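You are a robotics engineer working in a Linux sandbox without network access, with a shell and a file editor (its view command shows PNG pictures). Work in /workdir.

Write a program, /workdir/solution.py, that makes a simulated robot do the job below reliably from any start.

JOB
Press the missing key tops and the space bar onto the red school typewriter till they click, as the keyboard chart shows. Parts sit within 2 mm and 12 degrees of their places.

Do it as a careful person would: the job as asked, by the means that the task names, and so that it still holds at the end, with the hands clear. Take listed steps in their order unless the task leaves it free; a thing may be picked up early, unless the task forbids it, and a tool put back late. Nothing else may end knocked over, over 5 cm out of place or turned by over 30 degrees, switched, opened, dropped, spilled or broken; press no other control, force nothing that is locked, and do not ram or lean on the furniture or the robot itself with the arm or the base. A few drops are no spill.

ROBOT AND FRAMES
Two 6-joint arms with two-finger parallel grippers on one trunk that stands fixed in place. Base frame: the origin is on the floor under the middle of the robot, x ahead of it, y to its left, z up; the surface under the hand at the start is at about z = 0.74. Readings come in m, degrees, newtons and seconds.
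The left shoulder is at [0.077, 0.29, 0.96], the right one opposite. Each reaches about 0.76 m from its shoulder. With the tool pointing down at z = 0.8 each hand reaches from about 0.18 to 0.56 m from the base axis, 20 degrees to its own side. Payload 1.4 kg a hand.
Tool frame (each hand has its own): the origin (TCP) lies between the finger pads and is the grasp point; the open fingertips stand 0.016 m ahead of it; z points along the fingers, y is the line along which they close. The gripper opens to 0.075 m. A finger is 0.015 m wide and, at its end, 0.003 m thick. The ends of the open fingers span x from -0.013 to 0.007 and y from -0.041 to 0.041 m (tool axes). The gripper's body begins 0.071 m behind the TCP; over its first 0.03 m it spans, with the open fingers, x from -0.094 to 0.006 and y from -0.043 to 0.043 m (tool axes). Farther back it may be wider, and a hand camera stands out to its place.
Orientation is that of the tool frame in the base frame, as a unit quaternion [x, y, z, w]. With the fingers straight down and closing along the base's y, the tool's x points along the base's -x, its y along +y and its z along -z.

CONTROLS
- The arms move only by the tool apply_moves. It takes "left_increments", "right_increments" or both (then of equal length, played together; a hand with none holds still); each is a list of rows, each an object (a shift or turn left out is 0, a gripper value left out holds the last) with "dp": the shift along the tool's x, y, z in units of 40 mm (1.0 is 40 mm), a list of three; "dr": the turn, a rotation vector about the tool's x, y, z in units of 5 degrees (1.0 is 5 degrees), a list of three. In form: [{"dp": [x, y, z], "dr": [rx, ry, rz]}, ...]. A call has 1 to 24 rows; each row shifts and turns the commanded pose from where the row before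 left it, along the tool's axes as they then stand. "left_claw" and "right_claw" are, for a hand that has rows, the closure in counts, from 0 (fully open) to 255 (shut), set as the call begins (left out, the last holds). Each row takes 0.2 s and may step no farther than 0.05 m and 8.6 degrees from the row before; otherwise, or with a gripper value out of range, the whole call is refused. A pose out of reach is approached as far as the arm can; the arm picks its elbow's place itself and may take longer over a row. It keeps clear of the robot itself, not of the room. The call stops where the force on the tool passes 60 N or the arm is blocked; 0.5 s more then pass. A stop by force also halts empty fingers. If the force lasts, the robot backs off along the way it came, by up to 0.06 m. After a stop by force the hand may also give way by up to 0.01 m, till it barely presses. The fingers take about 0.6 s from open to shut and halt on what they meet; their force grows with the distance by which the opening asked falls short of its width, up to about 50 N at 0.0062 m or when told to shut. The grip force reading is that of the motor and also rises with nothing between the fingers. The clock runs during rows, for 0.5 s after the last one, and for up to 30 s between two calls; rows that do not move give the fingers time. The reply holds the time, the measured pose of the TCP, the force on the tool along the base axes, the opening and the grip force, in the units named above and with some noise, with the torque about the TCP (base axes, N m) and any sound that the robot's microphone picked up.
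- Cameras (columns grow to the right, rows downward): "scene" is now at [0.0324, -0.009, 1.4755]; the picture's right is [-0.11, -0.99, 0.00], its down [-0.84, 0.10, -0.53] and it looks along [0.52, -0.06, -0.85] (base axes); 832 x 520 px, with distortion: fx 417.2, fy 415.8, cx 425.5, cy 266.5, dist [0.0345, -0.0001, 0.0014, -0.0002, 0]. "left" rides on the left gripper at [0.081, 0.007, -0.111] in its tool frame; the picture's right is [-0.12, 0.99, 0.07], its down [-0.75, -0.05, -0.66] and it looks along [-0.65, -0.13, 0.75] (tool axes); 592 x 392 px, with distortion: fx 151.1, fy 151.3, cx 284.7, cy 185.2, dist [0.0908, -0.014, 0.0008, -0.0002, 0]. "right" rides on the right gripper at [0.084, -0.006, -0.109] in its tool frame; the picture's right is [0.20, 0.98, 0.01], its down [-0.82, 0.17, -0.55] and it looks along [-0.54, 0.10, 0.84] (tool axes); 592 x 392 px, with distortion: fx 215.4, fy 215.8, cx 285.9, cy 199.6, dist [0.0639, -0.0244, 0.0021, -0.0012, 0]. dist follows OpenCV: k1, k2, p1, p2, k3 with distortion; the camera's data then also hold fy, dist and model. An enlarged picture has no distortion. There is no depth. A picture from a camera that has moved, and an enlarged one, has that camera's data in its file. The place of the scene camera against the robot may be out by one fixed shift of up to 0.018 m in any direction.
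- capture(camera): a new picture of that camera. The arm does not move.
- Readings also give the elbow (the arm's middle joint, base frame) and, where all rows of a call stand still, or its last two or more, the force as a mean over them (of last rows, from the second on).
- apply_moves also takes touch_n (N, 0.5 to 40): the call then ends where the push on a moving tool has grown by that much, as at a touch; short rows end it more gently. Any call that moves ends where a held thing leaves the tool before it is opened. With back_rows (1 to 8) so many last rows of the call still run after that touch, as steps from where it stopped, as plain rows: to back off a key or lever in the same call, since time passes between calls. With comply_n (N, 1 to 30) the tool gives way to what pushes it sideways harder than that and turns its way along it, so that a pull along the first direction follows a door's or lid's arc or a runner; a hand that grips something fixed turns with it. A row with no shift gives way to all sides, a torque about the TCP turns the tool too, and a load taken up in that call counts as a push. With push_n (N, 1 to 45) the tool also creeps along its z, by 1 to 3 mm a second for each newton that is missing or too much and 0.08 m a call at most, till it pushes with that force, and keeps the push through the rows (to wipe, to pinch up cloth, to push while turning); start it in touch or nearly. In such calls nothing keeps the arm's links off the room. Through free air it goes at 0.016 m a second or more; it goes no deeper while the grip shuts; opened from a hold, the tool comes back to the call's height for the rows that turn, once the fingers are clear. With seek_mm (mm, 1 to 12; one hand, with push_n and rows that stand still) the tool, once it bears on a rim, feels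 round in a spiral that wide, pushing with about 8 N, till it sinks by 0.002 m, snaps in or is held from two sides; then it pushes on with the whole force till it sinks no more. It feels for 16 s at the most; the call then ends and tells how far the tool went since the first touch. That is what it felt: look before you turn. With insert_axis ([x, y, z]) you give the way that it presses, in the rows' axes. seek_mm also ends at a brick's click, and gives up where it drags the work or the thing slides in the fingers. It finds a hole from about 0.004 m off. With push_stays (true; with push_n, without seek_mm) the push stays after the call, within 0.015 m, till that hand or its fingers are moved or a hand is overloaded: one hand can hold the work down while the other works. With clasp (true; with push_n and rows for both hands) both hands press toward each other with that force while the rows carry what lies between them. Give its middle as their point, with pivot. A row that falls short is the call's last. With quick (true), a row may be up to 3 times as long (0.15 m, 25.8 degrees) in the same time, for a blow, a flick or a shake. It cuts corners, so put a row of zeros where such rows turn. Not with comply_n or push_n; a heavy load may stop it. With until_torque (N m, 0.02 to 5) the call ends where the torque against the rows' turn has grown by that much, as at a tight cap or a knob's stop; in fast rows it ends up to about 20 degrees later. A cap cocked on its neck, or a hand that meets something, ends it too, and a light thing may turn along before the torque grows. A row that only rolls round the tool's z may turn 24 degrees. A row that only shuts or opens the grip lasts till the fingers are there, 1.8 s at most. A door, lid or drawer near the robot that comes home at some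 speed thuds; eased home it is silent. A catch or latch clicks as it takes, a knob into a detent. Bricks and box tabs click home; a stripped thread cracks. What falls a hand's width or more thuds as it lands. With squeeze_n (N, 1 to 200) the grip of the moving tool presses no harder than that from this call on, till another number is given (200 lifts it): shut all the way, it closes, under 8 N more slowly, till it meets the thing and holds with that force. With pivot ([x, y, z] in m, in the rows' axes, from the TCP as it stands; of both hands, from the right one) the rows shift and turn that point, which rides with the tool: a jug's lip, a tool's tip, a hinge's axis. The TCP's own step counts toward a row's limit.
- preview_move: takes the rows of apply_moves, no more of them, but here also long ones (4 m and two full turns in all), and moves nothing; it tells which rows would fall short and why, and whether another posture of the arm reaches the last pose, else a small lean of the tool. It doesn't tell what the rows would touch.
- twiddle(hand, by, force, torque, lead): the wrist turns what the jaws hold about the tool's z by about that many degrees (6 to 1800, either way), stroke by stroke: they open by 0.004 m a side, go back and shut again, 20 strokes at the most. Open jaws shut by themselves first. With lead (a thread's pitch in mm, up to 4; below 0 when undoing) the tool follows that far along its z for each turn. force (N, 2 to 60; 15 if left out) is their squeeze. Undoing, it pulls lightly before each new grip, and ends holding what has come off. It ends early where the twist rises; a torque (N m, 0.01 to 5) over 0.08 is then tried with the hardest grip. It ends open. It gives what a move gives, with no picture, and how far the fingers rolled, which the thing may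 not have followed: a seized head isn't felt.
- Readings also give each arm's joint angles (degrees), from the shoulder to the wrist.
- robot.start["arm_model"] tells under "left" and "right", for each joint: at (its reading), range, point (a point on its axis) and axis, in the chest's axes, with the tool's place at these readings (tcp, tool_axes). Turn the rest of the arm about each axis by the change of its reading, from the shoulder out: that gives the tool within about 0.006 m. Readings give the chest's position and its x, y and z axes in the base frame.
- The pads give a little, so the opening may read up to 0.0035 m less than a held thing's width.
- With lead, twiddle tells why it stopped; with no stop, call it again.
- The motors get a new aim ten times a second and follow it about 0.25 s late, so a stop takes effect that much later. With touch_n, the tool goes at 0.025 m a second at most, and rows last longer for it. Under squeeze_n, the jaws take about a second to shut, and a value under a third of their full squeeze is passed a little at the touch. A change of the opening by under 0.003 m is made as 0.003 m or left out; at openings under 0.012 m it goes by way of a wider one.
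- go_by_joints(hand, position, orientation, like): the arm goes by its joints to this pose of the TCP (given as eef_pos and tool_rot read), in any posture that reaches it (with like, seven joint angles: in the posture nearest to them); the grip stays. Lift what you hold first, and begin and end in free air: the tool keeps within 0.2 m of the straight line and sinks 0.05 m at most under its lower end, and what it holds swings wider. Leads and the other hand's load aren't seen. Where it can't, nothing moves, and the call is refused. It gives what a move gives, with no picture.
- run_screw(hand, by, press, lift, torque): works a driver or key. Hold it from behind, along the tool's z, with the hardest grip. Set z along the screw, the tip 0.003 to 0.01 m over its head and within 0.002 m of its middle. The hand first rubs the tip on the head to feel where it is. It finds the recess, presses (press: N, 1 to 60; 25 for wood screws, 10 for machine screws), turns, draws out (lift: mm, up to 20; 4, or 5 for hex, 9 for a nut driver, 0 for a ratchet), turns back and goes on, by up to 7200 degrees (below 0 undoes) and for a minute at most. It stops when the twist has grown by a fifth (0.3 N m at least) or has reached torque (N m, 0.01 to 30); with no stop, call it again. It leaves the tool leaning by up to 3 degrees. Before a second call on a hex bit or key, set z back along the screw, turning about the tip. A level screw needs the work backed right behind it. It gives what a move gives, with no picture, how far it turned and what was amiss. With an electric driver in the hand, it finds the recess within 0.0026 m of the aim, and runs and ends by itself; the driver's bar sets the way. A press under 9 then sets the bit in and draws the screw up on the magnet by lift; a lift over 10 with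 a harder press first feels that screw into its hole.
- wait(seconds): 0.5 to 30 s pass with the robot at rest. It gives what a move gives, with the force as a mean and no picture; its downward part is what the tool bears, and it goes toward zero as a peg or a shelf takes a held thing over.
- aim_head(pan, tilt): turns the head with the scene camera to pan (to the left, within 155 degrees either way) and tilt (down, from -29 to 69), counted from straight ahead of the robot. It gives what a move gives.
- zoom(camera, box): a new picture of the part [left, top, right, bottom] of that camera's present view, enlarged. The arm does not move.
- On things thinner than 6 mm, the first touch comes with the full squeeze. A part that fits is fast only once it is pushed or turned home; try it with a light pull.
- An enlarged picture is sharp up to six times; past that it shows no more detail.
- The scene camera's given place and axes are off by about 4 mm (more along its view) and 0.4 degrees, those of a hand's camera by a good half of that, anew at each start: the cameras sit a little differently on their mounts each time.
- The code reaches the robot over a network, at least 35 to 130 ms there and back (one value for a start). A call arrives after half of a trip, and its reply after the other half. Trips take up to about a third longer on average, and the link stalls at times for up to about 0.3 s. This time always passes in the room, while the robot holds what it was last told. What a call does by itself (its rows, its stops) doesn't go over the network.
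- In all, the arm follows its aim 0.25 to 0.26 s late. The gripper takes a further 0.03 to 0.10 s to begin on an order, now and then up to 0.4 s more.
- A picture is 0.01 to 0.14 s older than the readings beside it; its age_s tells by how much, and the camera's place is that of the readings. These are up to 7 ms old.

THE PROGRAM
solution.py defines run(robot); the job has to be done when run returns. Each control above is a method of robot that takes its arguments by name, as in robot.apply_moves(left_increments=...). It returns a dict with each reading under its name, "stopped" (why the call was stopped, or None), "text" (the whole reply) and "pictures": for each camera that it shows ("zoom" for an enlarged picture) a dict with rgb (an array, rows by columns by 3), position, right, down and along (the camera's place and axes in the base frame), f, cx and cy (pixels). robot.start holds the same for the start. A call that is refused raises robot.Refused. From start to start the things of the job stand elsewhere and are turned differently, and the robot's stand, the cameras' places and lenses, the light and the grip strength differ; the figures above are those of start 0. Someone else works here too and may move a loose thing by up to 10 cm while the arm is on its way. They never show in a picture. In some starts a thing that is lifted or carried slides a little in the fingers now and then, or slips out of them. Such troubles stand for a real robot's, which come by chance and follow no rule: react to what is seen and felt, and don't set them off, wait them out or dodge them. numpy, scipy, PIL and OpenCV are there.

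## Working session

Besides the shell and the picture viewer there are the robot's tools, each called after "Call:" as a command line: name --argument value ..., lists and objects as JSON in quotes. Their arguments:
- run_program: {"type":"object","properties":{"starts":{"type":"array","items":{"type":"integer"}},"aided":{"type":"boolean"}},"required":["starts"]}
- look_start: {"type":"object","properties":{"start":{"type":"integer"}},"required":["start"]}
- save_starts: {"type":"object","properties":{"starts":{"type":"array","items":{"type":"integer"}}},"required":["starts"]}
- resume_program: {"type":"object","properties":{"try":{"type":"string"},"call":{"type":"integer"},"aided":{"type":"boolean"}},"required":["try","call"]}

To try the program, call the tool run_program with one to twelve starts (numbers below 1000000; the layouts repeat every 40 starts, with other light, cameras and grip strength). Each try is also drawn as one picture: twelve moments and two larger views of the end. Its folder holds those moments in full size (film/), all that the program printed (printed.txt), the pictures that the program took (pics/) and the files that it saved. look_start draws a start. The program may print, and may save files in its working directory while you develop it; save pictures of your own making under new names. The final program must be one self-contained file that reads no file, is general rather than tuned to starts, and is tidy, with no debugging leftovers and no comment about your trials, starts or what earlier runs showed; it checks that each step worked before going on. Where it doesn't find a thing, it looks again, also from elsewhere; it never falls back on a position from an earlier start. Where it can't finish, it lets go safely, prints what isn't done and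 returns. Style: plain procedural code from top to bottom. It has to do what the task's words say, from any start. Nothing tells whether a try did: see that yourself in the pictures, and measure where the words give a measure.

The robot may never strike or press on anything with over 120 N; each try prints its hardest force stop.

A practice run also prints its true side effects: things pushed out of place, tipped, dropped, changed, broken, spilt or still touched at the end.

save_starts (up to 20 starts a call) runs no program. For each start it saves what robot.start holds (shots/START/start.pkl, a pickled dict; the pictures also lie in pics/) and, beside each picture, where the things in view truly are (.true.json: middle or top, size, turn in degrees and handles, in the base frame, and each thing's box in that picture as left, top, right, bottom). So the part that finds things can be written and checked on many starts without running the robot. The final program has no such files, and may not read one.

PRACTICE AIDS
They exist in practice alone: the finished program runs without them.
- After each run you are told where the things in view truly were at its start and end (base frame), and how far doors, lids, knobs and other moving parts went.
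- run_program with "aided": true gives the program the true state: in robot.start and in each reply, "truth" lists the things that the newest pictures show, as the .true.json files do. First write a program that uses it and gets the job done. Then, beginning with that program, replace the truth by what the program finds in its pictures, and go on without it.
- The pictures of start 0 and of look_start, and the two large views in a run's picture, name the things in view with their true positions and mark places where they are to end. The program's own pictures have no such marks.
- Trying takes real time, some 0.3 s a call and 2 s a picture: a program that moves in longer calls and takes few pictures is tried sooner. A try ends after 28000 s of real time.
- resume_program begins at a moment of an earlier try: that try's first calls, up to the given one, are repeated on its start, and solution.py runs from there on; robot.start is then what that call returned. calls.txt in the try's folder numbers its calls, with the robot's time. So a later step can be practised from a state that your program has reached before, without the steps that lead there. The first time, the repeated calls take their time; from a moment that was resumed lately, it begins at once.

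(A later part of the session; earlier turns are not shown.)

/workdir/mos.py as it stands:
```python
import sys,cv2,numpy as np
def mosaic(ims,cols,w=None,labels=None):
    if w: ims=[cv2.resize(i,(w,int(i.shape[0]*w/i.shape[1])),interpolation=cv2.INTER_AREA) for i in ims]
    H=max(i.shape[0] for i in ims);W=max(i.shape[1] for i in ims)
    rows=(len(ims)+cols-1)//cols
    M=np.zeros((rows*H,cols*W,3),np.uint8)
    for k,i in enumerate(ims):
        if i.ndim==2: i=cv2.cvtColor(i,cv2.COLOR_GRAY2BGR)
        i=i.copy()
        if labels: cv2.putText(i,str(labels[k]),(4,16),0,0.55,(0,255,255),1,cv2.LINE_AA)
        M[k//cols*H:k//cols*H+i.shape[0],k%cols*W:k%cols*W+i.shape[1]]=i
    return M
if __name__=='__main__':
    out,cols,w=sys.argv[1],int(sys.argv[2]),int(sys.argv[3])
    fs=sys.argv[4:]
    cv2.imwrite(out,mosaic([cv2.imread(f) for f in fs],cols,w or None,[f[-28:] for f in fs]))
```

```bash
cd /workdir; ls runs/005_start0 runs/005_start0/pics runs/005_start0/film; head -c 4500 runs/005_start0/printed.txt; cat runs/005_start0/calls.txt | cut -c1-200 | head
```

```text
runs/005_start0:
calls.txt
film
film.png
log.pkl
pics
printed.txt
solution.py

runs/005_start0/film:
00_0s.png
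01_0s.png
02_5s.png
03_5s.png
04_5s.png
05_5s.png
06_11s.png
07_11s.png
08_17s.png
09_17s.png
10_18s.png
11_18s.png

runs/005_start0/pics:
000_left.json
000_left.png
000_right.json
000_right.png
000_scene.json
000_scene.png
004_scene.json
004_scene.png
005_zoom.json
005_zoom.png
006_zoom.json
006_zoom.png
007_zoom.json
007_zoom.png
008_zoom.json
008_zoom.png
010_right.json
010_right.png
011_zoom.json
011_zoom.png
013_zoom.json
013_zoom.png
017_right.json
017_right.png
018_zoom.json
018_zoom.png
020_right.json
020_right.png
021_zoom.json
021_zoom.png
022_zoom.json
022_zoom.png
/workdir/runs/005_start0 2 ['Refused', '__class__', '__copy__', '__deepcopy__', '__delattr__', '__dict__', '__dir__', '__doc__', '__eq__', '__firstlineno__', '__format__', '__ge__', '__getattr__', '__getattribute__', '__getstate__', '__gt__', '__hash__', '__init__', '__init_subclass__', '__le__', '__lt__', '__module__', '__ne__', '__new__', '__reduce__', '__reduce_ex__', '__repr__', '__setattr__', '__sizeof__', '__static_attributes__', '__str__', '__subclasshook__', '__weakref__', '_answer', '_n', 'start']
left err [  17.4 -105.4  -15.6] [-0.46 -0.23 -0.46] 2.6 []
clock: 2.6
left_eef_pos: [0.2674, 0.3946, 1.0344]
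left_tool_rot: [-0.004, 1.0, 0.004, 0.002]
left_force: [1.4, 1.0, 1.1]
left_wrist_torque: [0.05, 0.01, 0.03]
left_width: 0.075
left_grip_force: 0.1
left_joint angles: [-20.5, 0.0, 0.0, 92.1, 87.6, 90.3, -20.1]
left_elbow: [0.0789, 0.3071, 1.2241]
left hand out of reach, approached as far as the arm can: row 10 (row 10: joint 4 at its end (1 is at the shoulder); short by 0.02 m and 0.0 degrees)
right_eef_pos: [0.2557, -0.0963, 1.0037]
right_tool_rot: [-0.002, 1.0, 0.003, 0.0]
right_force: [-0.3, 0.6, 0.6]
right_wrist_torque: [0.0, 0.01, -0.01]
right_width: 0.075
right_grip_force: 0.0
right_joint angles: [40.3, 9.3, 0.0, 89.2, 81.4, 89.8, 40.2]
right_elbow: [0.108, -0.2588, 1.221]
left joints allow a turn about the tool's z of: [60.0, -110.0]
chest position: [0.0001, -0.0002, 0.96]
chest axes: [[1.0, 0.0, 0.0], [0.0, 1.0, 0.0], [0.0, 0.0, 1.0]]
head pan, tilt: [-6.6, 58.1]
{'stopped': None, 'clock': 2.6, 'left_eef_pos': [0.2674, 0.3946, 1.0344], 'left_tool_rot': [-0.004, 1.0, 0.004, 0.002], 'left_force': [1.4, 1.0, 1.1], 'left_wrist_torque': [0.05, 0.01, 0.03], 'left_width': 0.075, 'left_grip_force': 0.1, 'left_joint angles': [-20.5, 0.0, 0.0, 92.1, 87.6, 90.3, -20.1], 'left_elbow': [0.0789, 0.3071, 1.2241], 'left hand out of reach, approached as far as the arm can': 'row 10 (row 10: joint 4 at its end (1 is at the shoulder); short by 0.02 m and 0.0 degrees)', 'right_eef_pos': [0.2557, -0.0963, 1.0037], 'right_tool_rot': [-0.002, 1.0, 0.003, 0.0], 'right_force': [-0.3, 0.6, 0.6], 'right_wrist_torque': [0.0, 0.01, -0.01], 'right_width': 0.075, 'right_grip_force': 0.0, 'right_joint angles': [40.3, 9.3, 0.0, 89.2, 81.4, 89.8, 40.2], 'right_elbow': [0.108, -0.2588, 1.221], "left joints allow a turn about the tool's z of": [60.0, -110.0], 'chest position': [0.0001, -0.0002, 0.96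], 'chest axes': [[1.0, 0.0, 0.0], [0.0, 1.0, 0.0], [0.0, 0.0, 1.0]], 'head pan, tilt': [-6.6, 58.1]}
right err [  1.2 135.  -16.4] [ 0.   -0.23  0.23] 5.2 []
taken
4.70 times; it has an f, cx and cy of its own {'position': array([ 0.0324, -0.009 ,  1.4755]), 'right': array([-0.1147, -0.9934,  0.    ]), 'down': array([-0.8434,  0.0974, -0.5284]), 'along': array([ 0.5249, -0.0606, -0.849 ]), 'f': 1961.4, 'cx': 464.9, 'cy': 266.2, 'age_s': 0.046, 'rgb': (518, 832, 3)} 0.6589944362640381
5.18 times; it has an f, cx and cy of its own {'position': array([ 0.0324, -0.009 ,  1.4755]), 'right': array([-0.1147, -0.9934,  0.    ]), 'down': array([-0.8434,  0.0974, -0.5284]), 'along': array([ 0.5249, -0.0606, -0.849 ]), 'f': 2160.0, 'cx': -276.0, 'cy': 215.3, 'age_s': 0.032, 'rgb': (518, 832, 3)} 0.5245654582977295
5.18 times; it has an f, cx and cy of its own {'position': array([ 0.0324, -0.009 ,  1.4755]), 'right': array([-0.1147, -0.9934,  0.    ]), 'down': array([-0.8434,  0.0974, -0.5284]), 'along': array([ 0.5249, -0.0606, -0.849 ]), 'f': 2161.8, 'cx': 1265.5, 'cy': -17.1, 'age_s': 0.052, 'rgb': (518, 832, 3)} 0.5123891830444336
3.16 times; it has an f, cx and cy of its own {'position': array([ 0.0324, -0.009 ,  1.4755]), 'right': array([-0.1147, -0.9934,  0.    ]), 'down': array([-0.8434,  0.0974, -0.5284]), 'along': array([ 0.5249, -0.0606, -0.849 ]), 'f': 1317.0, 'cx': -95.8, 'cy': 757.7, 'age_s': 0.038, 'rgb': (518, 832, 3)} 0.5280358791351318
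right err [ 0.1 -0.3  0.2] [-0.34 -0.23 -0.11] 8.4 []
1.74 times; it has an f, cx and cy of its own {'position': array([ 0.3561, -0.3077,  0.96  ]), 'right': array([-0.1951,  0.9807, -0.0077]), 'down': array([0.8188, 0.1672, 0.5492]), 'along': array([ 0.54  ,  0.1009, -0.8356]), 'f': 374.5, 'cx': 295.2, 'cy': 171.2, 'age_s': 0.045, 'rgb': (393, 592, 3)} 0.3449523448944092
right err [-0.4  0.1  1.4] [ 0.11 -0.23  0.  ] 9.7 []
2.50 times; it has an f, cx and cy of its own {'position': array([ 0.3396, -0.3091,  0.9211]), 'right': array([-0.1938,  0.981 , -0.0133]), 'down': array([0.8193, 0.1694, 0.5477]), 1 2.6 s apply_moves
2 5.2 s apply_moves
3 5.3 s capture
4 5.4 s zoom
5 5.6 s zoom
6 5.7 s zoom
7 5.8 s zoom
8 8.4 s apply_moves
9 8.5 s capture
10 8.6 s zoom
```

```bash
cd /workdir; python3 mos.py tmp/a.png 2 0 runs/005_start0/pics/00{5,6,7,8}_zoom.png; python3 mos.py tmp/b.png 3 0 runs/005_start0/pics/0{1,2}*.png
```

```text
(no output)
```

View /workdir/tmp/a.png

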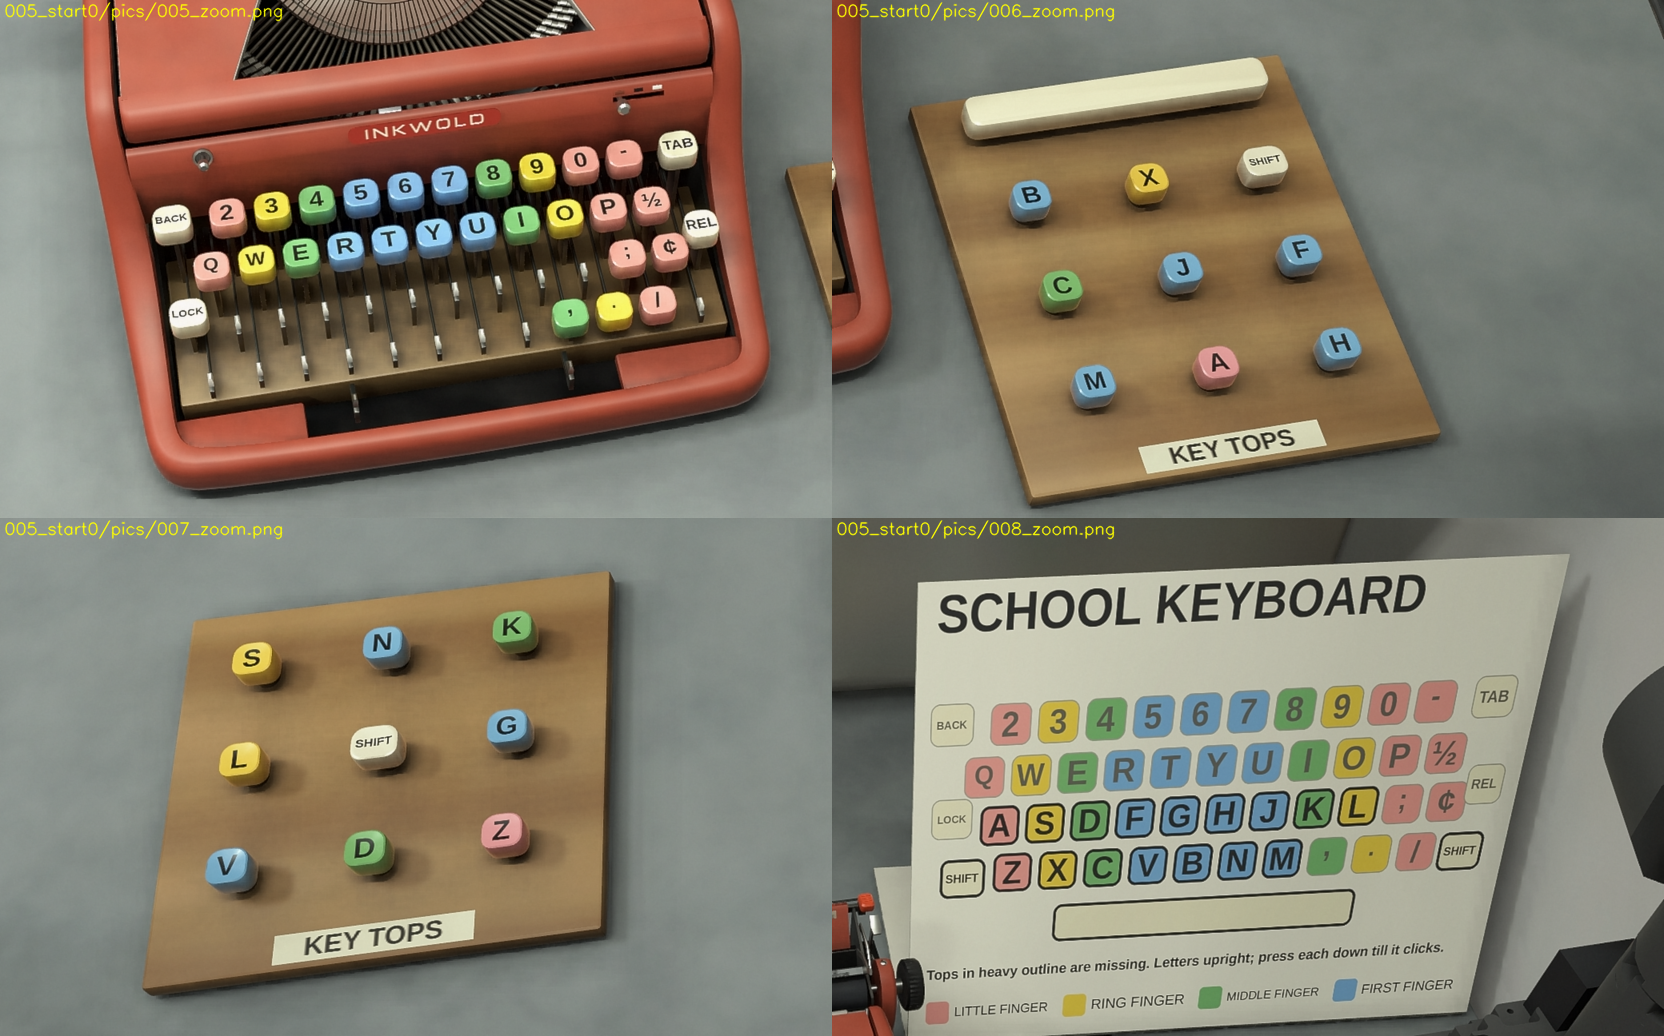

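View /workdir/tmp/b.png

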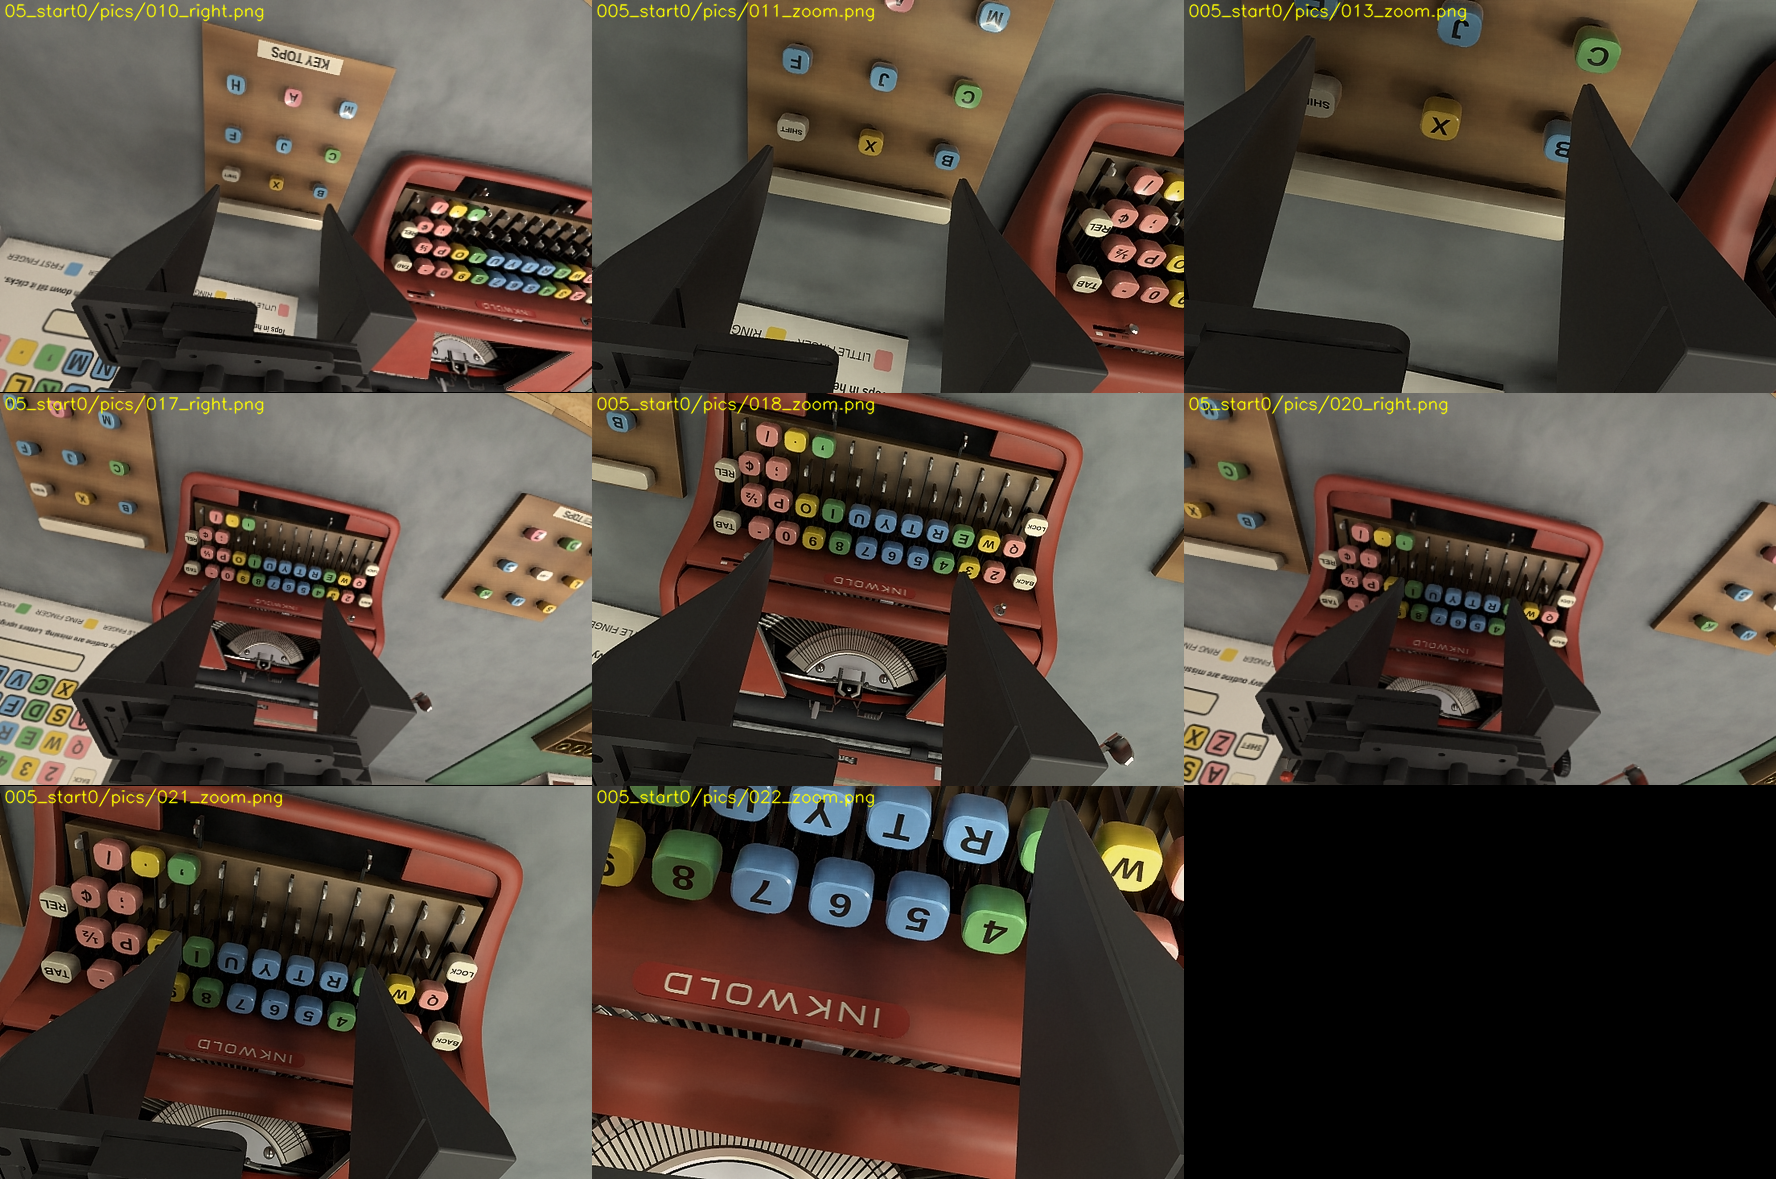

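```bash
cd /workdir; mkdir -p dev; cat > dev/kin.py <<'E'
import numpy as np, cv2
from scipy.spatial.transform import Rotation as Rot

def rot(v): return cv2.Rodrigues(np.asarray(v,float))[0]
def rotvec(R): return Rot.from_matrix(R).as_rotvec()
def frame(R,p):
    T=np.eye(4);T[:3,:3]=R;T[:3,3]=p;return T
inv=np.linalg.inv
def unit(v): return np.asarray(v,float)/np.linalg.norm(v)
def Rz(d): return rot([0,0,np.radians(d)])
def Ry(d): return rot([0,np.radians(d),0])
def Rx(d): return rot([np.radians(d),0,0])
def tool(heading,lean):
    return Rz(heading)@Ry(-lean)@np.diag([-1.,1,-1])
J=[0,1,3,4,5,6]
def arm_of(start,h):
    m=start['arm_model'][h]
    C=frame(np.array(start['chest axes']).T,start['chest position'])
    a=dict(at=np.array(m['at'])[J],lim=np.array(m['range'])[J])
    a['pt']=np.array(m['point'])[J]@C[:3,:3].T+C[:3,3]
    a['ax']=np.array([unit(C[:3,:3]@v) for v in np.array(m['axis'])[J]])
    a['T']=C@frame(Rot.from_matrix(np.array(m['tool_axes']).T).as_matrix(),m['tcp'])
    return a
def fk(a,q,full=False):
    T=np.eye(4);P=[];A=[]
    for p,w,d in zip(a['pt'],a['ax'],np.radians(q-a['at'])):
        P.append(T[:3,:3]@p+T[:3,3]);A.append(T[:3,:3]@w)
        R=rot(w*d);T=T@frame(R,p-R@p)
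    T=T@a['T']
    return (T,np.array(P),np.array(A)) if full else T
def ik(a,G,q=None,margin=3):
    q=np.array([20,35,70,50,90,0.]) if q is None else np.array(q,float)
    lo=a['lim'][:,0]+margin;hi=a['lim'][:,1]-margin;lo[2]=22
    for i in range(40):
        T,P,A=fk(a,q,True)
        e=np.r_[G[:3,3]-T[:3,3],0.2*rotvec(G[:3,:3]@T[:3,:3].T)]
        if np.linalg.norm(e)<1e-4: return q
        Jm=np.c_[np.cross(A,T[:3,3]-P),0.2*A].T
        d=np.degrees(np.linalg.solve(Jm.T@Jm+1e-5*np.eye(6),Jm.T@e))
        q=np.clip(q+d*min(1,25/np.abs(d).max()),lo,hi)
    return None
def pose(r,h):
    return frame(Rot.from_quat(r[h+'_tool_rot']).as_matrix(),r[h+'_eef_pos'])
def joints(r,h): return np.array(r[h+'_joint angles'])[J]
def campose(p):
    return frame(Rot.from_matrix(np.array([p['right'],p['down'],p['along']]).T).as_matrix(),p['position'])
def rows_of(T0,Ts):
    rows=[]
    for T in Ts:
        D=inv(T0)@T
        rows.append({'dp':[float(x) for x in D[:3,3]/0.04],'dr':[float(x) for x in np.degrees(rotvec(D[:3,:3]))/5]});T0=T
    return rows
def line(T0,T1,step=0.03,turn=6):
    rv=rotvec(T0[:3,:3].T@T1[:3,:3]);d=T1[:3,3]-T0[:3,3]
    n=int(max(1,np.ceil(np.linalg.norm(d)/step),np.ceil(np.degrees(np.linalg.norm(rv))/turn)))
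    return [frame(T0[:3,:3]@rot(rv*i/n),T0[:3,3]+d*i/n) for i in range(1,n+1)]
class Bot:
    def __init__(s,robot,start=None):
        s.robot=robot;s.r=robot.start;st=start or robot.start
        s.arm={h:arm_of(st,h) for h in('left','right')}
        s.cam={h:inv(pose(st,h))@campose(st['pictures'][h]) for h in s.arm}
        s.lens={h:st['pictures'][h] for h in st['pictures']}
        s.log=[]
    def T(s,h): return pose(s.r,h)
    def play(s,h,rows,**kw):
        for i in range(0,len(rows),24):
            s.r=s.robot.apply_moves(**{h+'_increments':rows[i:i+24]},**kw)
            ex={k:v for k,v in s.r.items() if not k.startswith(('left_','right_','chest','head')) and k not in('text','pictures','truth','clock') and v is not None and 'joints allow' not in k}
            if ex: print('   !',ex)
        return s.r
    def lin(s,h,G,step=0.03,still=0,**kw):
        return s.play(h,rows_of(s.T(h),line(s.T(h),G,step))+[{}]*still,**kw)
    def jmove(s,h,G,**kw):
        a=s.arm[h];q0=ik(a,s.T(h),joints(s.r,h),-2);q1=ik(a,G)
        if q0 is None: q0=joints(s.r,h)
        if q1 is None: print('no ik');return None
        n=int(np.ceil(np.abs(q1-q0).max()/4))+1
        while True:
            rows=rows_of(s.T(h),[fk(a,q0+(q1-q0)*i/n) for i in range(1,n+1)])
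            if max(np.linalg.norm(r['dp']) for r in rows)<1.2 and max(np.linalg.norm(r['dr']) for r in rows)<1.65: break
            n+=2
        return s.play(h,rows+[{}],**kw)
    def zoom(s,c,pc,z,tag=None):
        L=s.lens[c];K=np.array([[L['f'],0,L['cx']],[0,L['fy'],L['cy']],[0,0,1]])
        u,v=(K@pc)[:2]/pc[2]
        H,W=L['rgb'].shape[:2];w=W/z/2;hh=H/z/2
        u=np.clip(u,w,W-w);v=np.clip(v,hh,H-hh)
        q=s.robot.zoom(camera=c,box=[int(round(x)) for x in(u-w,v-hh,u+w,v+hh)])
        p=q['pictures']['zoom'];p['cam']=c;p['tag']=tag;p['truth']=q.get('truth');p['r']={k:v for k,v in s.r.items() if k not in('pictures','text','truth','arm_model')}
        s.log.append(p);return p
E
cat > solution.py <<'E'
import sys,pickle; sys.path.insert(0,'/workdir/dev')
from kin import *
def run(robot):
    b=Bot(robot)
    tw=[t for t in robot.start['truth'] if 'typewriter' in t['name']][0]
    W=frame(Rz(tw['yaw']),[*tw['centre'][:2],tw['foot_top_z'][0]])
    kb=(W@[0.012,-0.09,0.05,1])[:3]
    print(kb)
    b.jmove('left',frame(tool(0,20),[0.3,0.45,0.98]))
    h='right'
    for hd,lean,off in [(0,0,(-0.02,0,0.10)),(0,-20,(-0.08,-0.05,0.08)),(0,20,(-0.02,0,0.07)),(0,45,(-0.02,0,0.06)),(35,30,(-0.02,-0.03,0.08)),(70,35,(-0.02,-0.05,0.08)),(90,45,(-0.02,-0.05,0.08)),(-30,30,(-0.04,0.0,0.08)),(0,55,(-0.03,0,0.04))]:
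        G=frame(tool(hd,lean),kb+off)
        if b.jmove(h,G) is None: continue
        for dx,z in((0,2.0),(-0.07,4),(0,4),(0.07,4)):
            P=np.r_[kb+W[:3,0]*dx,1]
            b.zoom(h,(inv(b.T(h)@b.cam[h])@P)[:3],z,('kb',hd,lean,dx))
    b.jmove(h,frame(tool(0,25),kb+[-0.02,0,0.05]))
    P=np.r_[kb,1]
    for ax in range(3):
        for st in [0.3]*4+[-0.3]*4+[1,1,-1,-1]:
            G=b.T(h);G[ax,3]+=st/1000
            b.lin(h,G)
            print(ax,st,(b.T(h)[:3,3]*1000).round(1),joints(b.r,h),b.r[h+'_force'])
            b.zoom(h,(inv(b.T(h)@b.cam[h])@P)[:3],2.2,('step',ax,st))
    pickle.dump(b.log,open('log.pkl','wb'))
E
```

```text
(no output)
```

Call:
run_program --starts '[0]' --aided true

```text
start 0: the program ran to its end; ended at 79 s after 120 calls; force stops 0; side effects: none; picture: runs/006_start0/film.png
truly, at the start (base frame, m): red school typewriter middle [0.537, -0.037, 0.816], turned -87.0 degrees; space bar middle [0.507, -0.298, 0.762], turned -87.0 degrees; letter a key top middle [0.383, -0.304, 0.761], turned -87.0 degrees; letter s key top middle [0.452, 0.314, 0.761], turned -89.0 degrees; letter d key top middle [0.37, 0.265, 0.761], turned -89.0 degrees; letter f key top middle [0.426, -0.349, 0.761], turned -87.0 degrees; letter g key top middle [0.413, 0.218, 0.761], turned -89.0 degrees; letter h key top middle [0.385, -0.351, 0.761], turned -87.0 degrees; letter j key top middle [0.424, -0.302, 0.761], turned -87.0 degrees; letter k key top middle [0.454, 0.219, 0.761], turned -89.0 degrees; letter l key top middle [0.411, 0.313, 0.761], turned -89.0 degrees; letter z key top middle [0.371, 0.217, 0.761], turned -89.0 degrees; letter x key top middle [0.465, -0.3, 0.761], turned -87.0 degrees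; letter c key top middle [0.422, -0.255, 0.761], turned -87.0 degrees; letter v key top middle [0.369, 0.312, 0.761], turned -89.0 degrees; letter b key top middle [0.463, -0.252, 0.761], turned -87.0 degrees
truly, at the end (base frame, m): red school typewriter middle [0.537, -0.037, 0.816], turned -87.0 degrees; space bar middle [0.507, -0.298, 0.762], turned -87.0 degrees; letter a key top middle [0.383, -0.304, 0.761], turned -87.0 degrees; letter s key top middle [0.452, 0.314, 0.761], turned -89.0 degrees; letter d key top middle [0.37, 0.265, 0.761], turned -89.0 degrees; letter f key top middle [0.426, -0.349, 0.761], turned -87.0 degrees; letter g key top middle [0.413, 0.218, 0.761], turned -89.0 degrees; letter h key top middle [0.385, -0.351, 0.761], turned -87.0 degrees; letter j key top middle [0.424, -0.302, 0.761], turned -87.0 degrees; letter k key top middle [0.454, 0.219, 0.761], turned -89.0 degrees; letter l key top middle [0.411, 0.313, 0.761], turned -89.0 degrees; letter z key top middle [0.371, 0.217, 0.761], turned -89.0 degrees; letter x key top middle [0.465, -0.3, 0.761], turned -87.0 degrees; letter c key top middle [0.422, -0.255, 0.761], turned -87.0 degrees; letter v key top middle [0.369, 0.312, 0.761], turned -89.0 degrees; letter b key top middle [0.463, -0.252, 0.761], turned -87.0 degrees
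3 [429.  -53.4 841.3] [ 36.1  32.4  95.5  31.2 104.6  33.6] [-1.4, -1.2, 1.3]
0 -0.3 [427.9 -53.6 841.4] [ 36.2  32.3  95.7  31.2 104.6  33.6] [1.0, 1.4, 0.2]
0 -0.3 [427.9 -53.6 841.3] [ 36.2  32.3  95.7  31.2 104.6  33.6] [1.9, 1.5, 0.8]
0 1 [427.9 -53.3 841.1] [ 36.2  32.4  95.6  31.2 104.6  33.6] [-1.0, -0.4, -0.3]
0 1 [430.  -52.8 841.6] [ 36.1  32.6  95.2  31.2 104.6  33.6] [-2.3, -0.8, 1.2]
0 -1 [429.8 -52.7 841.8] [ 36.1  32.5  95.2  31.3 104.6  33.6] [0.8, 1.2, -0.2]
0 -1 [428.  -53.5 840.9] [ 36.2  32.3  95.7  31.2 104.6  33.7] [1.9, 0.7, -1.3]
1 0.3 [428.  -53.5 840.8] [ 36.2  32.4  95.7  31.2 104.6  33.7] [1.0, 1.3, 0.1]
1 0.3 [426.8 -53.1 840.2] [ 36.3  32.4  95.8  31.2 104.6  33.8] [1.5, 0.9, -0.2]
1 0.3 [426.8 -53.1 840.2] [ 36.3  32.4  95.8  31.2 104.6  33.8] [0.5, 1.3, -0.1]
1 0.3 [426.8 -53.1 840.2] [ 36.3  32.4  95.8  31.2 104.6  33.8] [0.3, 1.2, 0.3]
1 -0.3 [427.5 -53.2 840.9] [ 36.3  32.4  95.7  31.2 104.6  33.7] [-0.7, -0.6, 0.9]
1 -0.3 [427.8 -53.5 841.4] [ 36.2  32.3  95.7  31.2 104.6  33.7] [1.2, 1.2, 0.7]
1 -0.3 [427.7 -53.8 840.6] [ 36.2  32.3  95.7  31.2 104.6  33.7] [0.8, 1.4, -0.5]
1 -0.3 [427.7 -53.8 840.6] [ 36.2  32.3  95.7  31.2 104.6  33.7] [1.0, 1.1, 0.6]
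1 1 [427.6 -53.4 840.9] [ 36.2  32.3  95.7  31.2 104.6  33.7] [-0.3, 0.0, -0.4]
1 1 [427.9 -51.6 841.9] [ 36.4  32.4  95.4  31.4 104.6  33.8] [-1.1, -0.9, 0.7]
1 -1 [428.3 -52.9 842. ] [ 36.2  32.3  95.4  31.4 104.6  33.8] [0.3, 0.5, 0.0]
1 -1 [428.3 -52.9 842. ] [ 36.2  32.4  95.4  31.4 104.6  33.8] [1.2, 0.2, 0.0]
2 0.3 [428.2 -54.1 841.3] [ 36.1  32.3  95.6  31.3 104.6  33.7] [0.9, 1.1, -0.6]
2 0.3 [428.1 -53.7 841.4] [ 36.2  32.3  95.6  31.3 104.6  33.7] [-0.9, 0.2, -0.8]
2 0.3 [428.1 -53.7 841.4] [ 36.2  32.3  95.6  31.3 104.6  33.7] [0.1, 0.4, -1.4]
2 0.3 [428.1 -53.7 841.4] [ 36.2  32.3  95.6  31.3 104.6  33.7] [-0.3, -0.2, 0.1]
2 -0.3 [428.1 -53.7 841.4] [ 36.2  32.3  95.6  31.3 104.6  33.7] [-0.3, 0.1, 0.3]
2 -0.3 [428.1 -53.7 841.4] [ 36.2  32.3  95.6  31.3 104.6  33.7] [0.3, -0.7, -1.1]
2 -0.3 [427.7 -53.3 841.2] [ 36.2  32.3  95.6  31.3 104.6  33.8] [-0.7, 0.0, -1.0]
2 -0.3 [427.8 -53.5 841.2] [ 36.2  32.3  95.7  31.3 104.6  33.7] [0.6, 1.1, 0.8]
2 1 [428.3 -54.1 841.6] [ 36.1  32.3  95.6  31.3 104.6  33.7] [0.3, 1.1, 0.4]
2 1 [428.3 -54.2 842.6] [ 36.1  32.2  95.6  31.4 104.6  33.7] [0.5, -0.2, -0.4]
2 -1 [427.8 -53.3 842.5] [ 36.2  32.2  95.6  31.4 104.6  33.8] [0.5, 0.6, -0.3]
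2 -1 [427.9 -53.6 842.3] [ 36.2  32.2  95.6  31.4 104.6  33.7] [0.7, 0.7, 0.0]
```

```bash
cd /workdir; head -c 1800 runs/006_start0/printed.txt; python3 mos.py tmp/a.png 3 0 $(ls runs/006_start0/pics/*zoom.png | sed -n '1p;3p;5p;11p;15p;19p;23p;27p;31p;33p;35p;37p')
```

```text
[ 0.44775137 -0.05369379  0.79      ]
0 0.3 [427.7 -53.4 841.8] [ 36.2  32.1  95.9  31.  104.6  33.6] [-1.5, -0.8, 1.0]
0 0.3 [429.2 -53.6 842.3] [ 36.1  32.2  95.6  31.1 104.6  33.6] [0.9, 1.3, 0.5]
0 0.3 [429.2 -53.7 842.2] [ 36.1  32.3  95.6  31.2 104.6  33.6] [0.2, -0.5, 0.1]
0 0.3 [429.3 -53.6 841.8] [ 36.1  32.3  95.5  31.1 104.6  33.6] [-0.6, -1.0, -0.6]
0 -0.3 [429.3 -53.6 841.8] [ 36.1  32.3  95.5  31.1 104.6  33.6] [-1.1, -1.2, -0.1]
0 -0.3 [429.  -53.4 841.3] [ 36.1  32.4  95.5  31.2 104.6  33.6] [-1.4, -1.2, 1.3]
0 -0.3 [427.9 -53.6 841.4] [ 36.2  32.3  95.7  31.2 104.6  33.6] [1.0, 1.4, 0.2]
0 -0.3 [427.9 -53.6 841.3] [ 36.2  32.3  95.7  31.2 104.6  33.6] [1.9, 1.5, 0.8]
0 1 [427.9 -53.3 841.1] [ 36.2  32.4  95.6  31.2 104.6  33.6] [-1.0, -0.4, -0.3]
0 1 [430.  -52.8 841.6] [ 36.1  32.6  95.2  31.2 104.6  33.6] [-2.3, -0.8, 1.2]
0 -1 [429.8 -52.7 841.8] [ 36.1  32.5  95.2  31.3 104.6  33.6] [0.8, 1.2, -0.2]
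0 -1 [428.  -53.5 840.9] [ 36.2  32.3  95.7  31.2 104.6  33.7] [1.9, 0.7, -1.3]
1 0.3 [428.  -53.5 840.8] [ 36.2  32.4  95.7  31.2 104.6  33.7] [1.0, 1.3, 0.1]
1 0.3 [426.8 -53.1 840.2] [ 36.3  32.4  95.8  31.2 104.6  33.8] [1.5, 0.9, -0.2]
1 0.3 [426.8 -53.1 840.2] [ 36.3  32.4  95.8  31.2 104.6  33.8] [0.5, 1.3, -0.1]
1 0.3 [426.8 -53.1 840.2] [ 36.3  32.4  95.8  31.2 104.6  33.8] [0.3, 1.2, 0.3]
1 -0.3 [427.5 -53.2 840.9] [ 36.3  32.4  95.7  31.2 104.6  33.7] [-0.7, -0.6, 0.9]
1 -0.3 [427.8 -53.5 841.4] [ 36.2  32.3  95.7  31.2 104.6  33.7] [1.2, 1.2, 0.7]
1 -0.3 [427.7 -53.8 840.6] [ 36.2  32.3  95.7  31.2 104.6  33.7] [0.8, 1.4, -0.5]
1 -0.3 [427.7 -53.8 840.6] [ 36.2  32.3  95.7  31.2 104.6  33.7] [1.0, 1.1, 0.6]
1 1 [427.6 -53.4 840.9] [ 36.2  32.3  95.7  31.2 104.6  33.7] [-0.3, 0.0, -0.4]
1 1 [427.9 -51.6 841.9] [ 36.4  32.4  95.4  31.4 104.6  3
```

View /workdir/tmp/a.png

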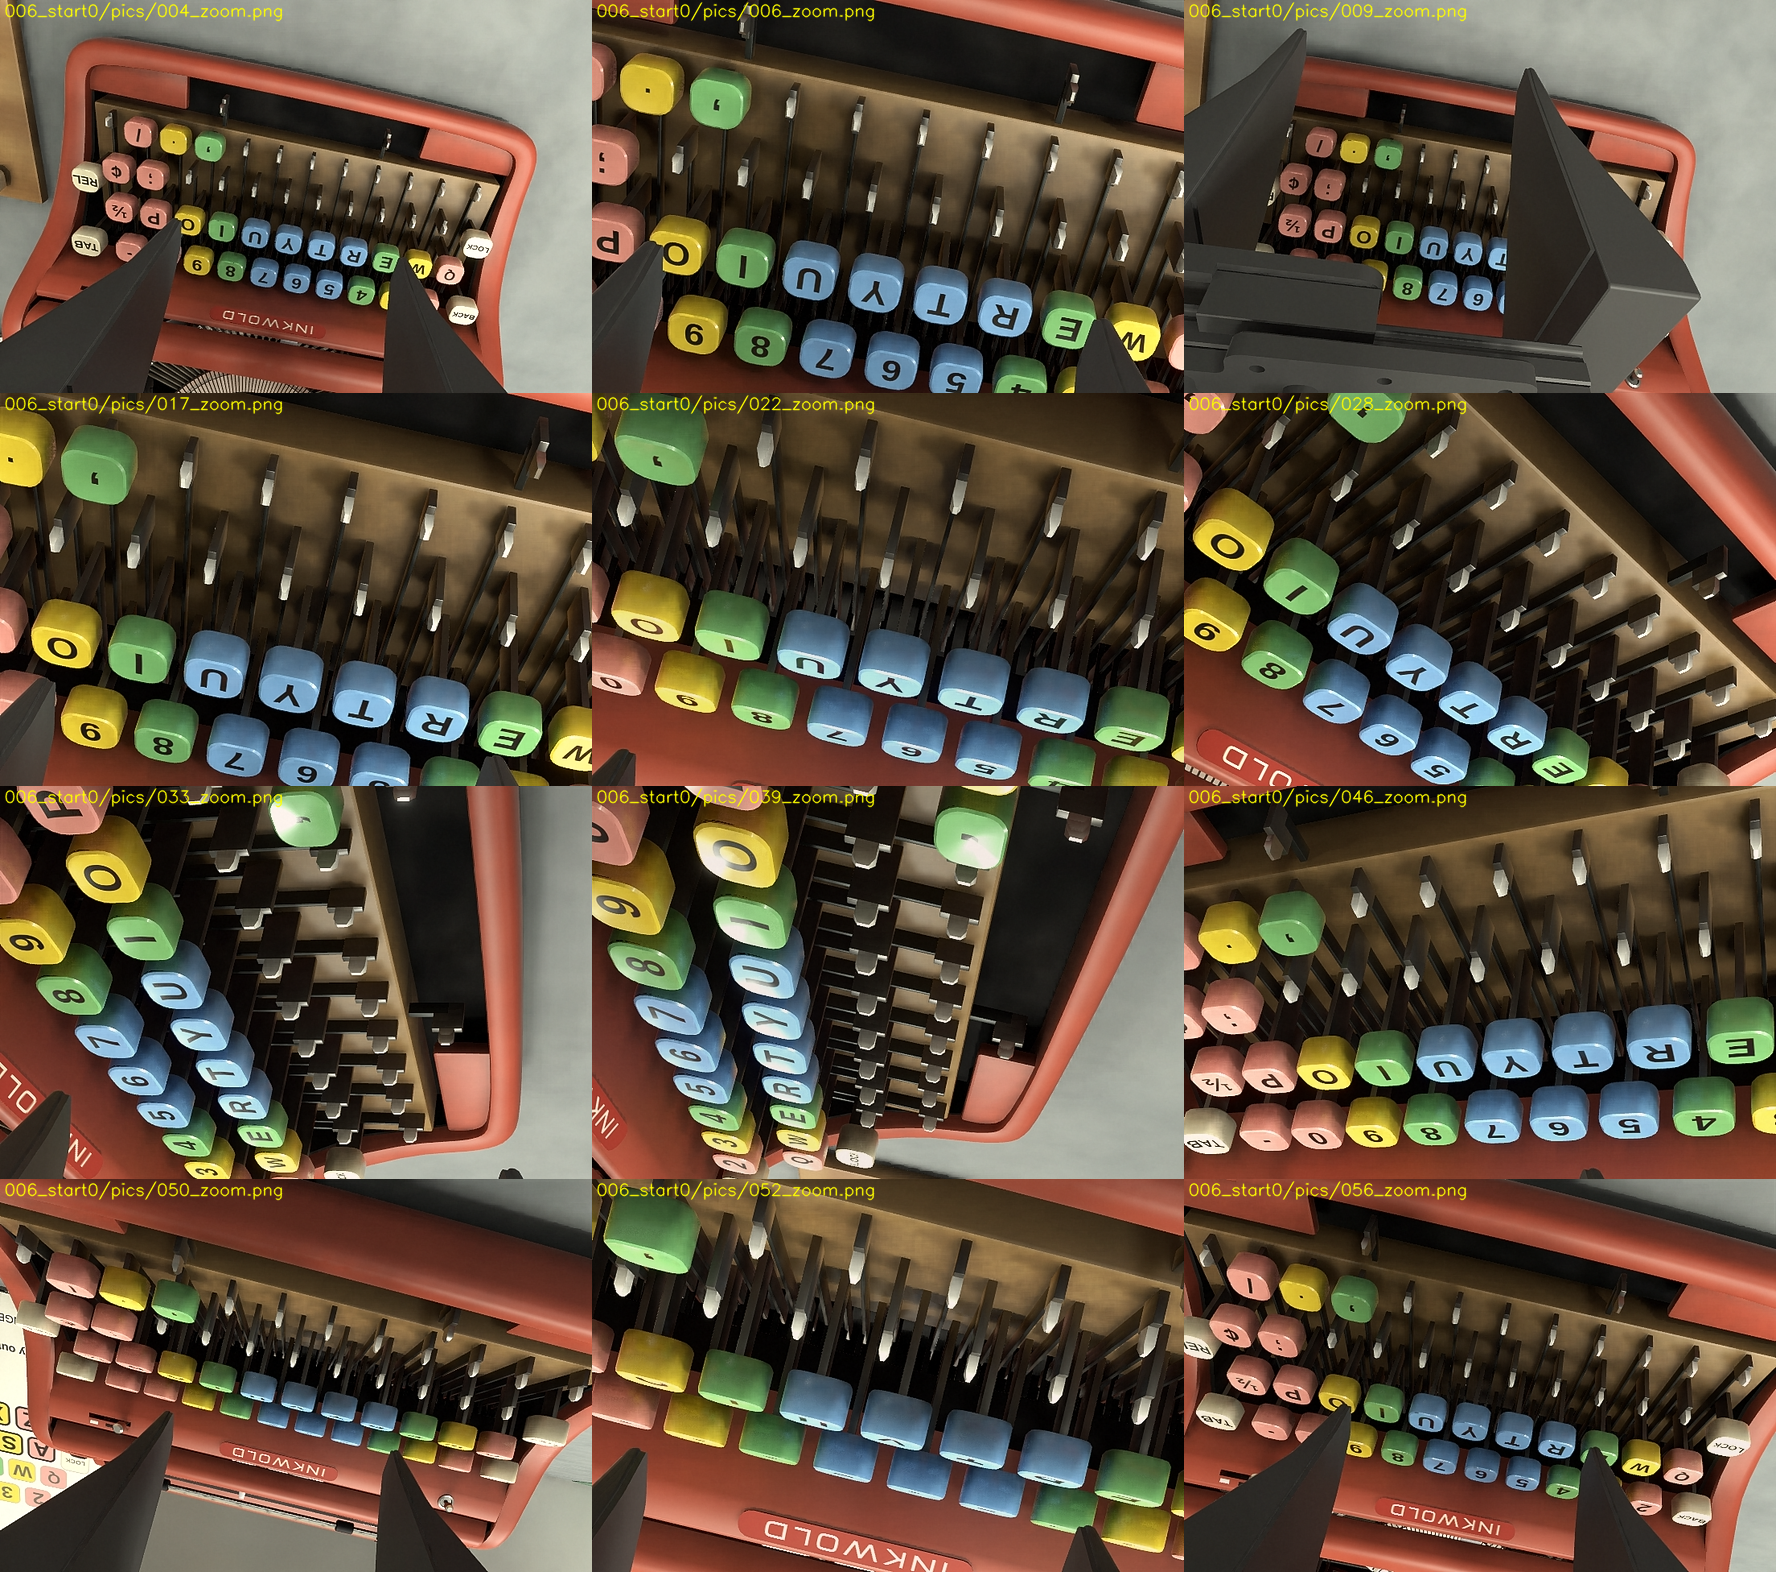

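```bash
cd /workdir; fc-list 2>/dev/null | head; python3 -c "import matplotlib" ; cat > dev/init_model.py <<'E'
import sys,pickle; sys.path.insert(0,'/workdir/dev')
from kin import *
L=pickle.load(open('/workdir/runs/005_start0/log.pkl','rb'))
P=[q['pictures']['zoom'] for q in L]
a=P[0];b=P[7]
A={'BACK':(171,219),'2':(227,212),'3':(272,206),'4':(316,199),'5':(360,192),'6':(405,186),'7':(449,179),'8':(493,173),'9':(537,166),'0':(581,160),'-':(623,153),'TAB':(678,145),
'Q':(211,265),'W':(256,259),'E':(301,253),'R':(345,246),'T':(389,239),'Y':(433,232),'U':(477,226),'I':(521,220),'O':(565,213),'P':(608,207),'half':(652,200),
'LOCK':(187,313),';':(627,252),'cent':(670,246),'REL':(702,223),',':(570,313),'.':(614,306),'/':(658,300)}
B={'BACK':(447,1041),'4':(341,1020),'5':(309,1016),'6':(275,1008),'7':(241,1002),'8':(206,996),'TAB':(59,970),'Q':(434,998),'W':(401,993),'R':(334,980),'T':(300,975),'Y':(266,968),'U':(232,962),'I':(198,955),'P':(125,942),'half':(89,936),'LOCK':(462,970),';':(125,903),'cent':(88,895),'REL':(53,904),',':(183,872),'.':(146,864),'/':(109,858)}
def K(p): return np.array([[p['f'],0,p['cx']],[0,p['f'],p['cy']],[0,0,1]])
def ray(p,uv): return campose(p)[:3,:3]@inv(K(p))@[uv[0],uv[1],1]
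W=frame(Rz(-87),[0.537,-0.037,0.74])
from scipy.optimize import least_squares
row={k:(0 if i<12 else 1 if i<23 else 2 if i<27 else 3) for i,k in enumerate(A)};row['REL']=4;row['LOCK']=5
def pts(h):
    out={}
    for k in A:
        d=ray(a,A[k]);out[k]=a['position']+d*(h[row[k]]-a['position'][2])/d[2]
    return out
def res(x):
    X=pts(x[:6]);T=campose(b)@frame(rot(x[6:9]),x[9:]);r=[]
    for k in B:
        c=(inv(T)@np.r_[X[k],1])[:3];r+=list((K(b)@c)[:2]/c[2]-(B[k][0],B[k][1]-786))
    return np.r_[r,x[9:]*100]
s=least_squares(res,np.r_[[0.8]*6,np.zeros(6)]);print(s.x.round(4),np.degrees(s.x[6:9]),np.abs(s.fun).mean())
M={k:(inv(W)@np.r_[v,1])[:3] for k,v in pts(s.x[:6]).items()}
for k in M: print(k,(M[k]*1000).round(1))
pickle.dump(M,open('/workdir/dev/m0.pkl','wb'))
E
python3 dev/init_model.py
```

```text
[ 0.8057  0.7986  0.7862  0.7786  0.7949  0.7881  0.003  -0.0171 -0.0667
  0.0081 -0.0022  0.0012] [ 0.17444865 -0.98145865 -3.82354159] 0.482767530804409
BACK [-99.5 -49.1  65.7]
2 [-76.6 -49.4  65.7]
3 [-58.1 -49.6  65.7]
4 [-39.9 -49.2  65.7]
5 [-21.6 -48.7  65.7]
6 [ -2.8 -48.9  65.7]
7 [ 15.6 -48.4  65.7]
8 [ 34.1 -48.5  65.7]
9 [ 52.7 -48.1  65.7]
0 [ 71.4 -48.1  65.7]
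- [ 89.3 -47.6  65.7]
TAB [112.9 -47.4  65.7]
Q [-85.9 -69.3  58.6]
W [-67.6 -69.4  58.6]
E [-49.1 -69.6  58.6]
R [-31.  -69.3  58.6]
T [-12.7 -68.9  58.6]
Y [  5.6 -68.5  58.6]
U [ 23.9 -68.6  58.6]
I [ 42.3 -68.7  58.6]
O [ 60.9 -68.4  58.6]
P [ 79.1 -68.4  58.6]
half [ 97.8 -68.   58.6]
LOCK [-98.3 -83.9  48.1]
; [ 84.7 -83.8  46.2]
cent [103.  -83.9  46.2]
REL [116.5 -80.4  54.9]
, [  56.8 -104.4   38.6]
. [  75.4 -104.1   38.6]
/ [  94.  -104.3   38.6]Traceback (most recent call last):
  File "<string>", line 1, in <module>
    import matplotlib
ModuleNotFoundError: No module named 'matplotlib'
```

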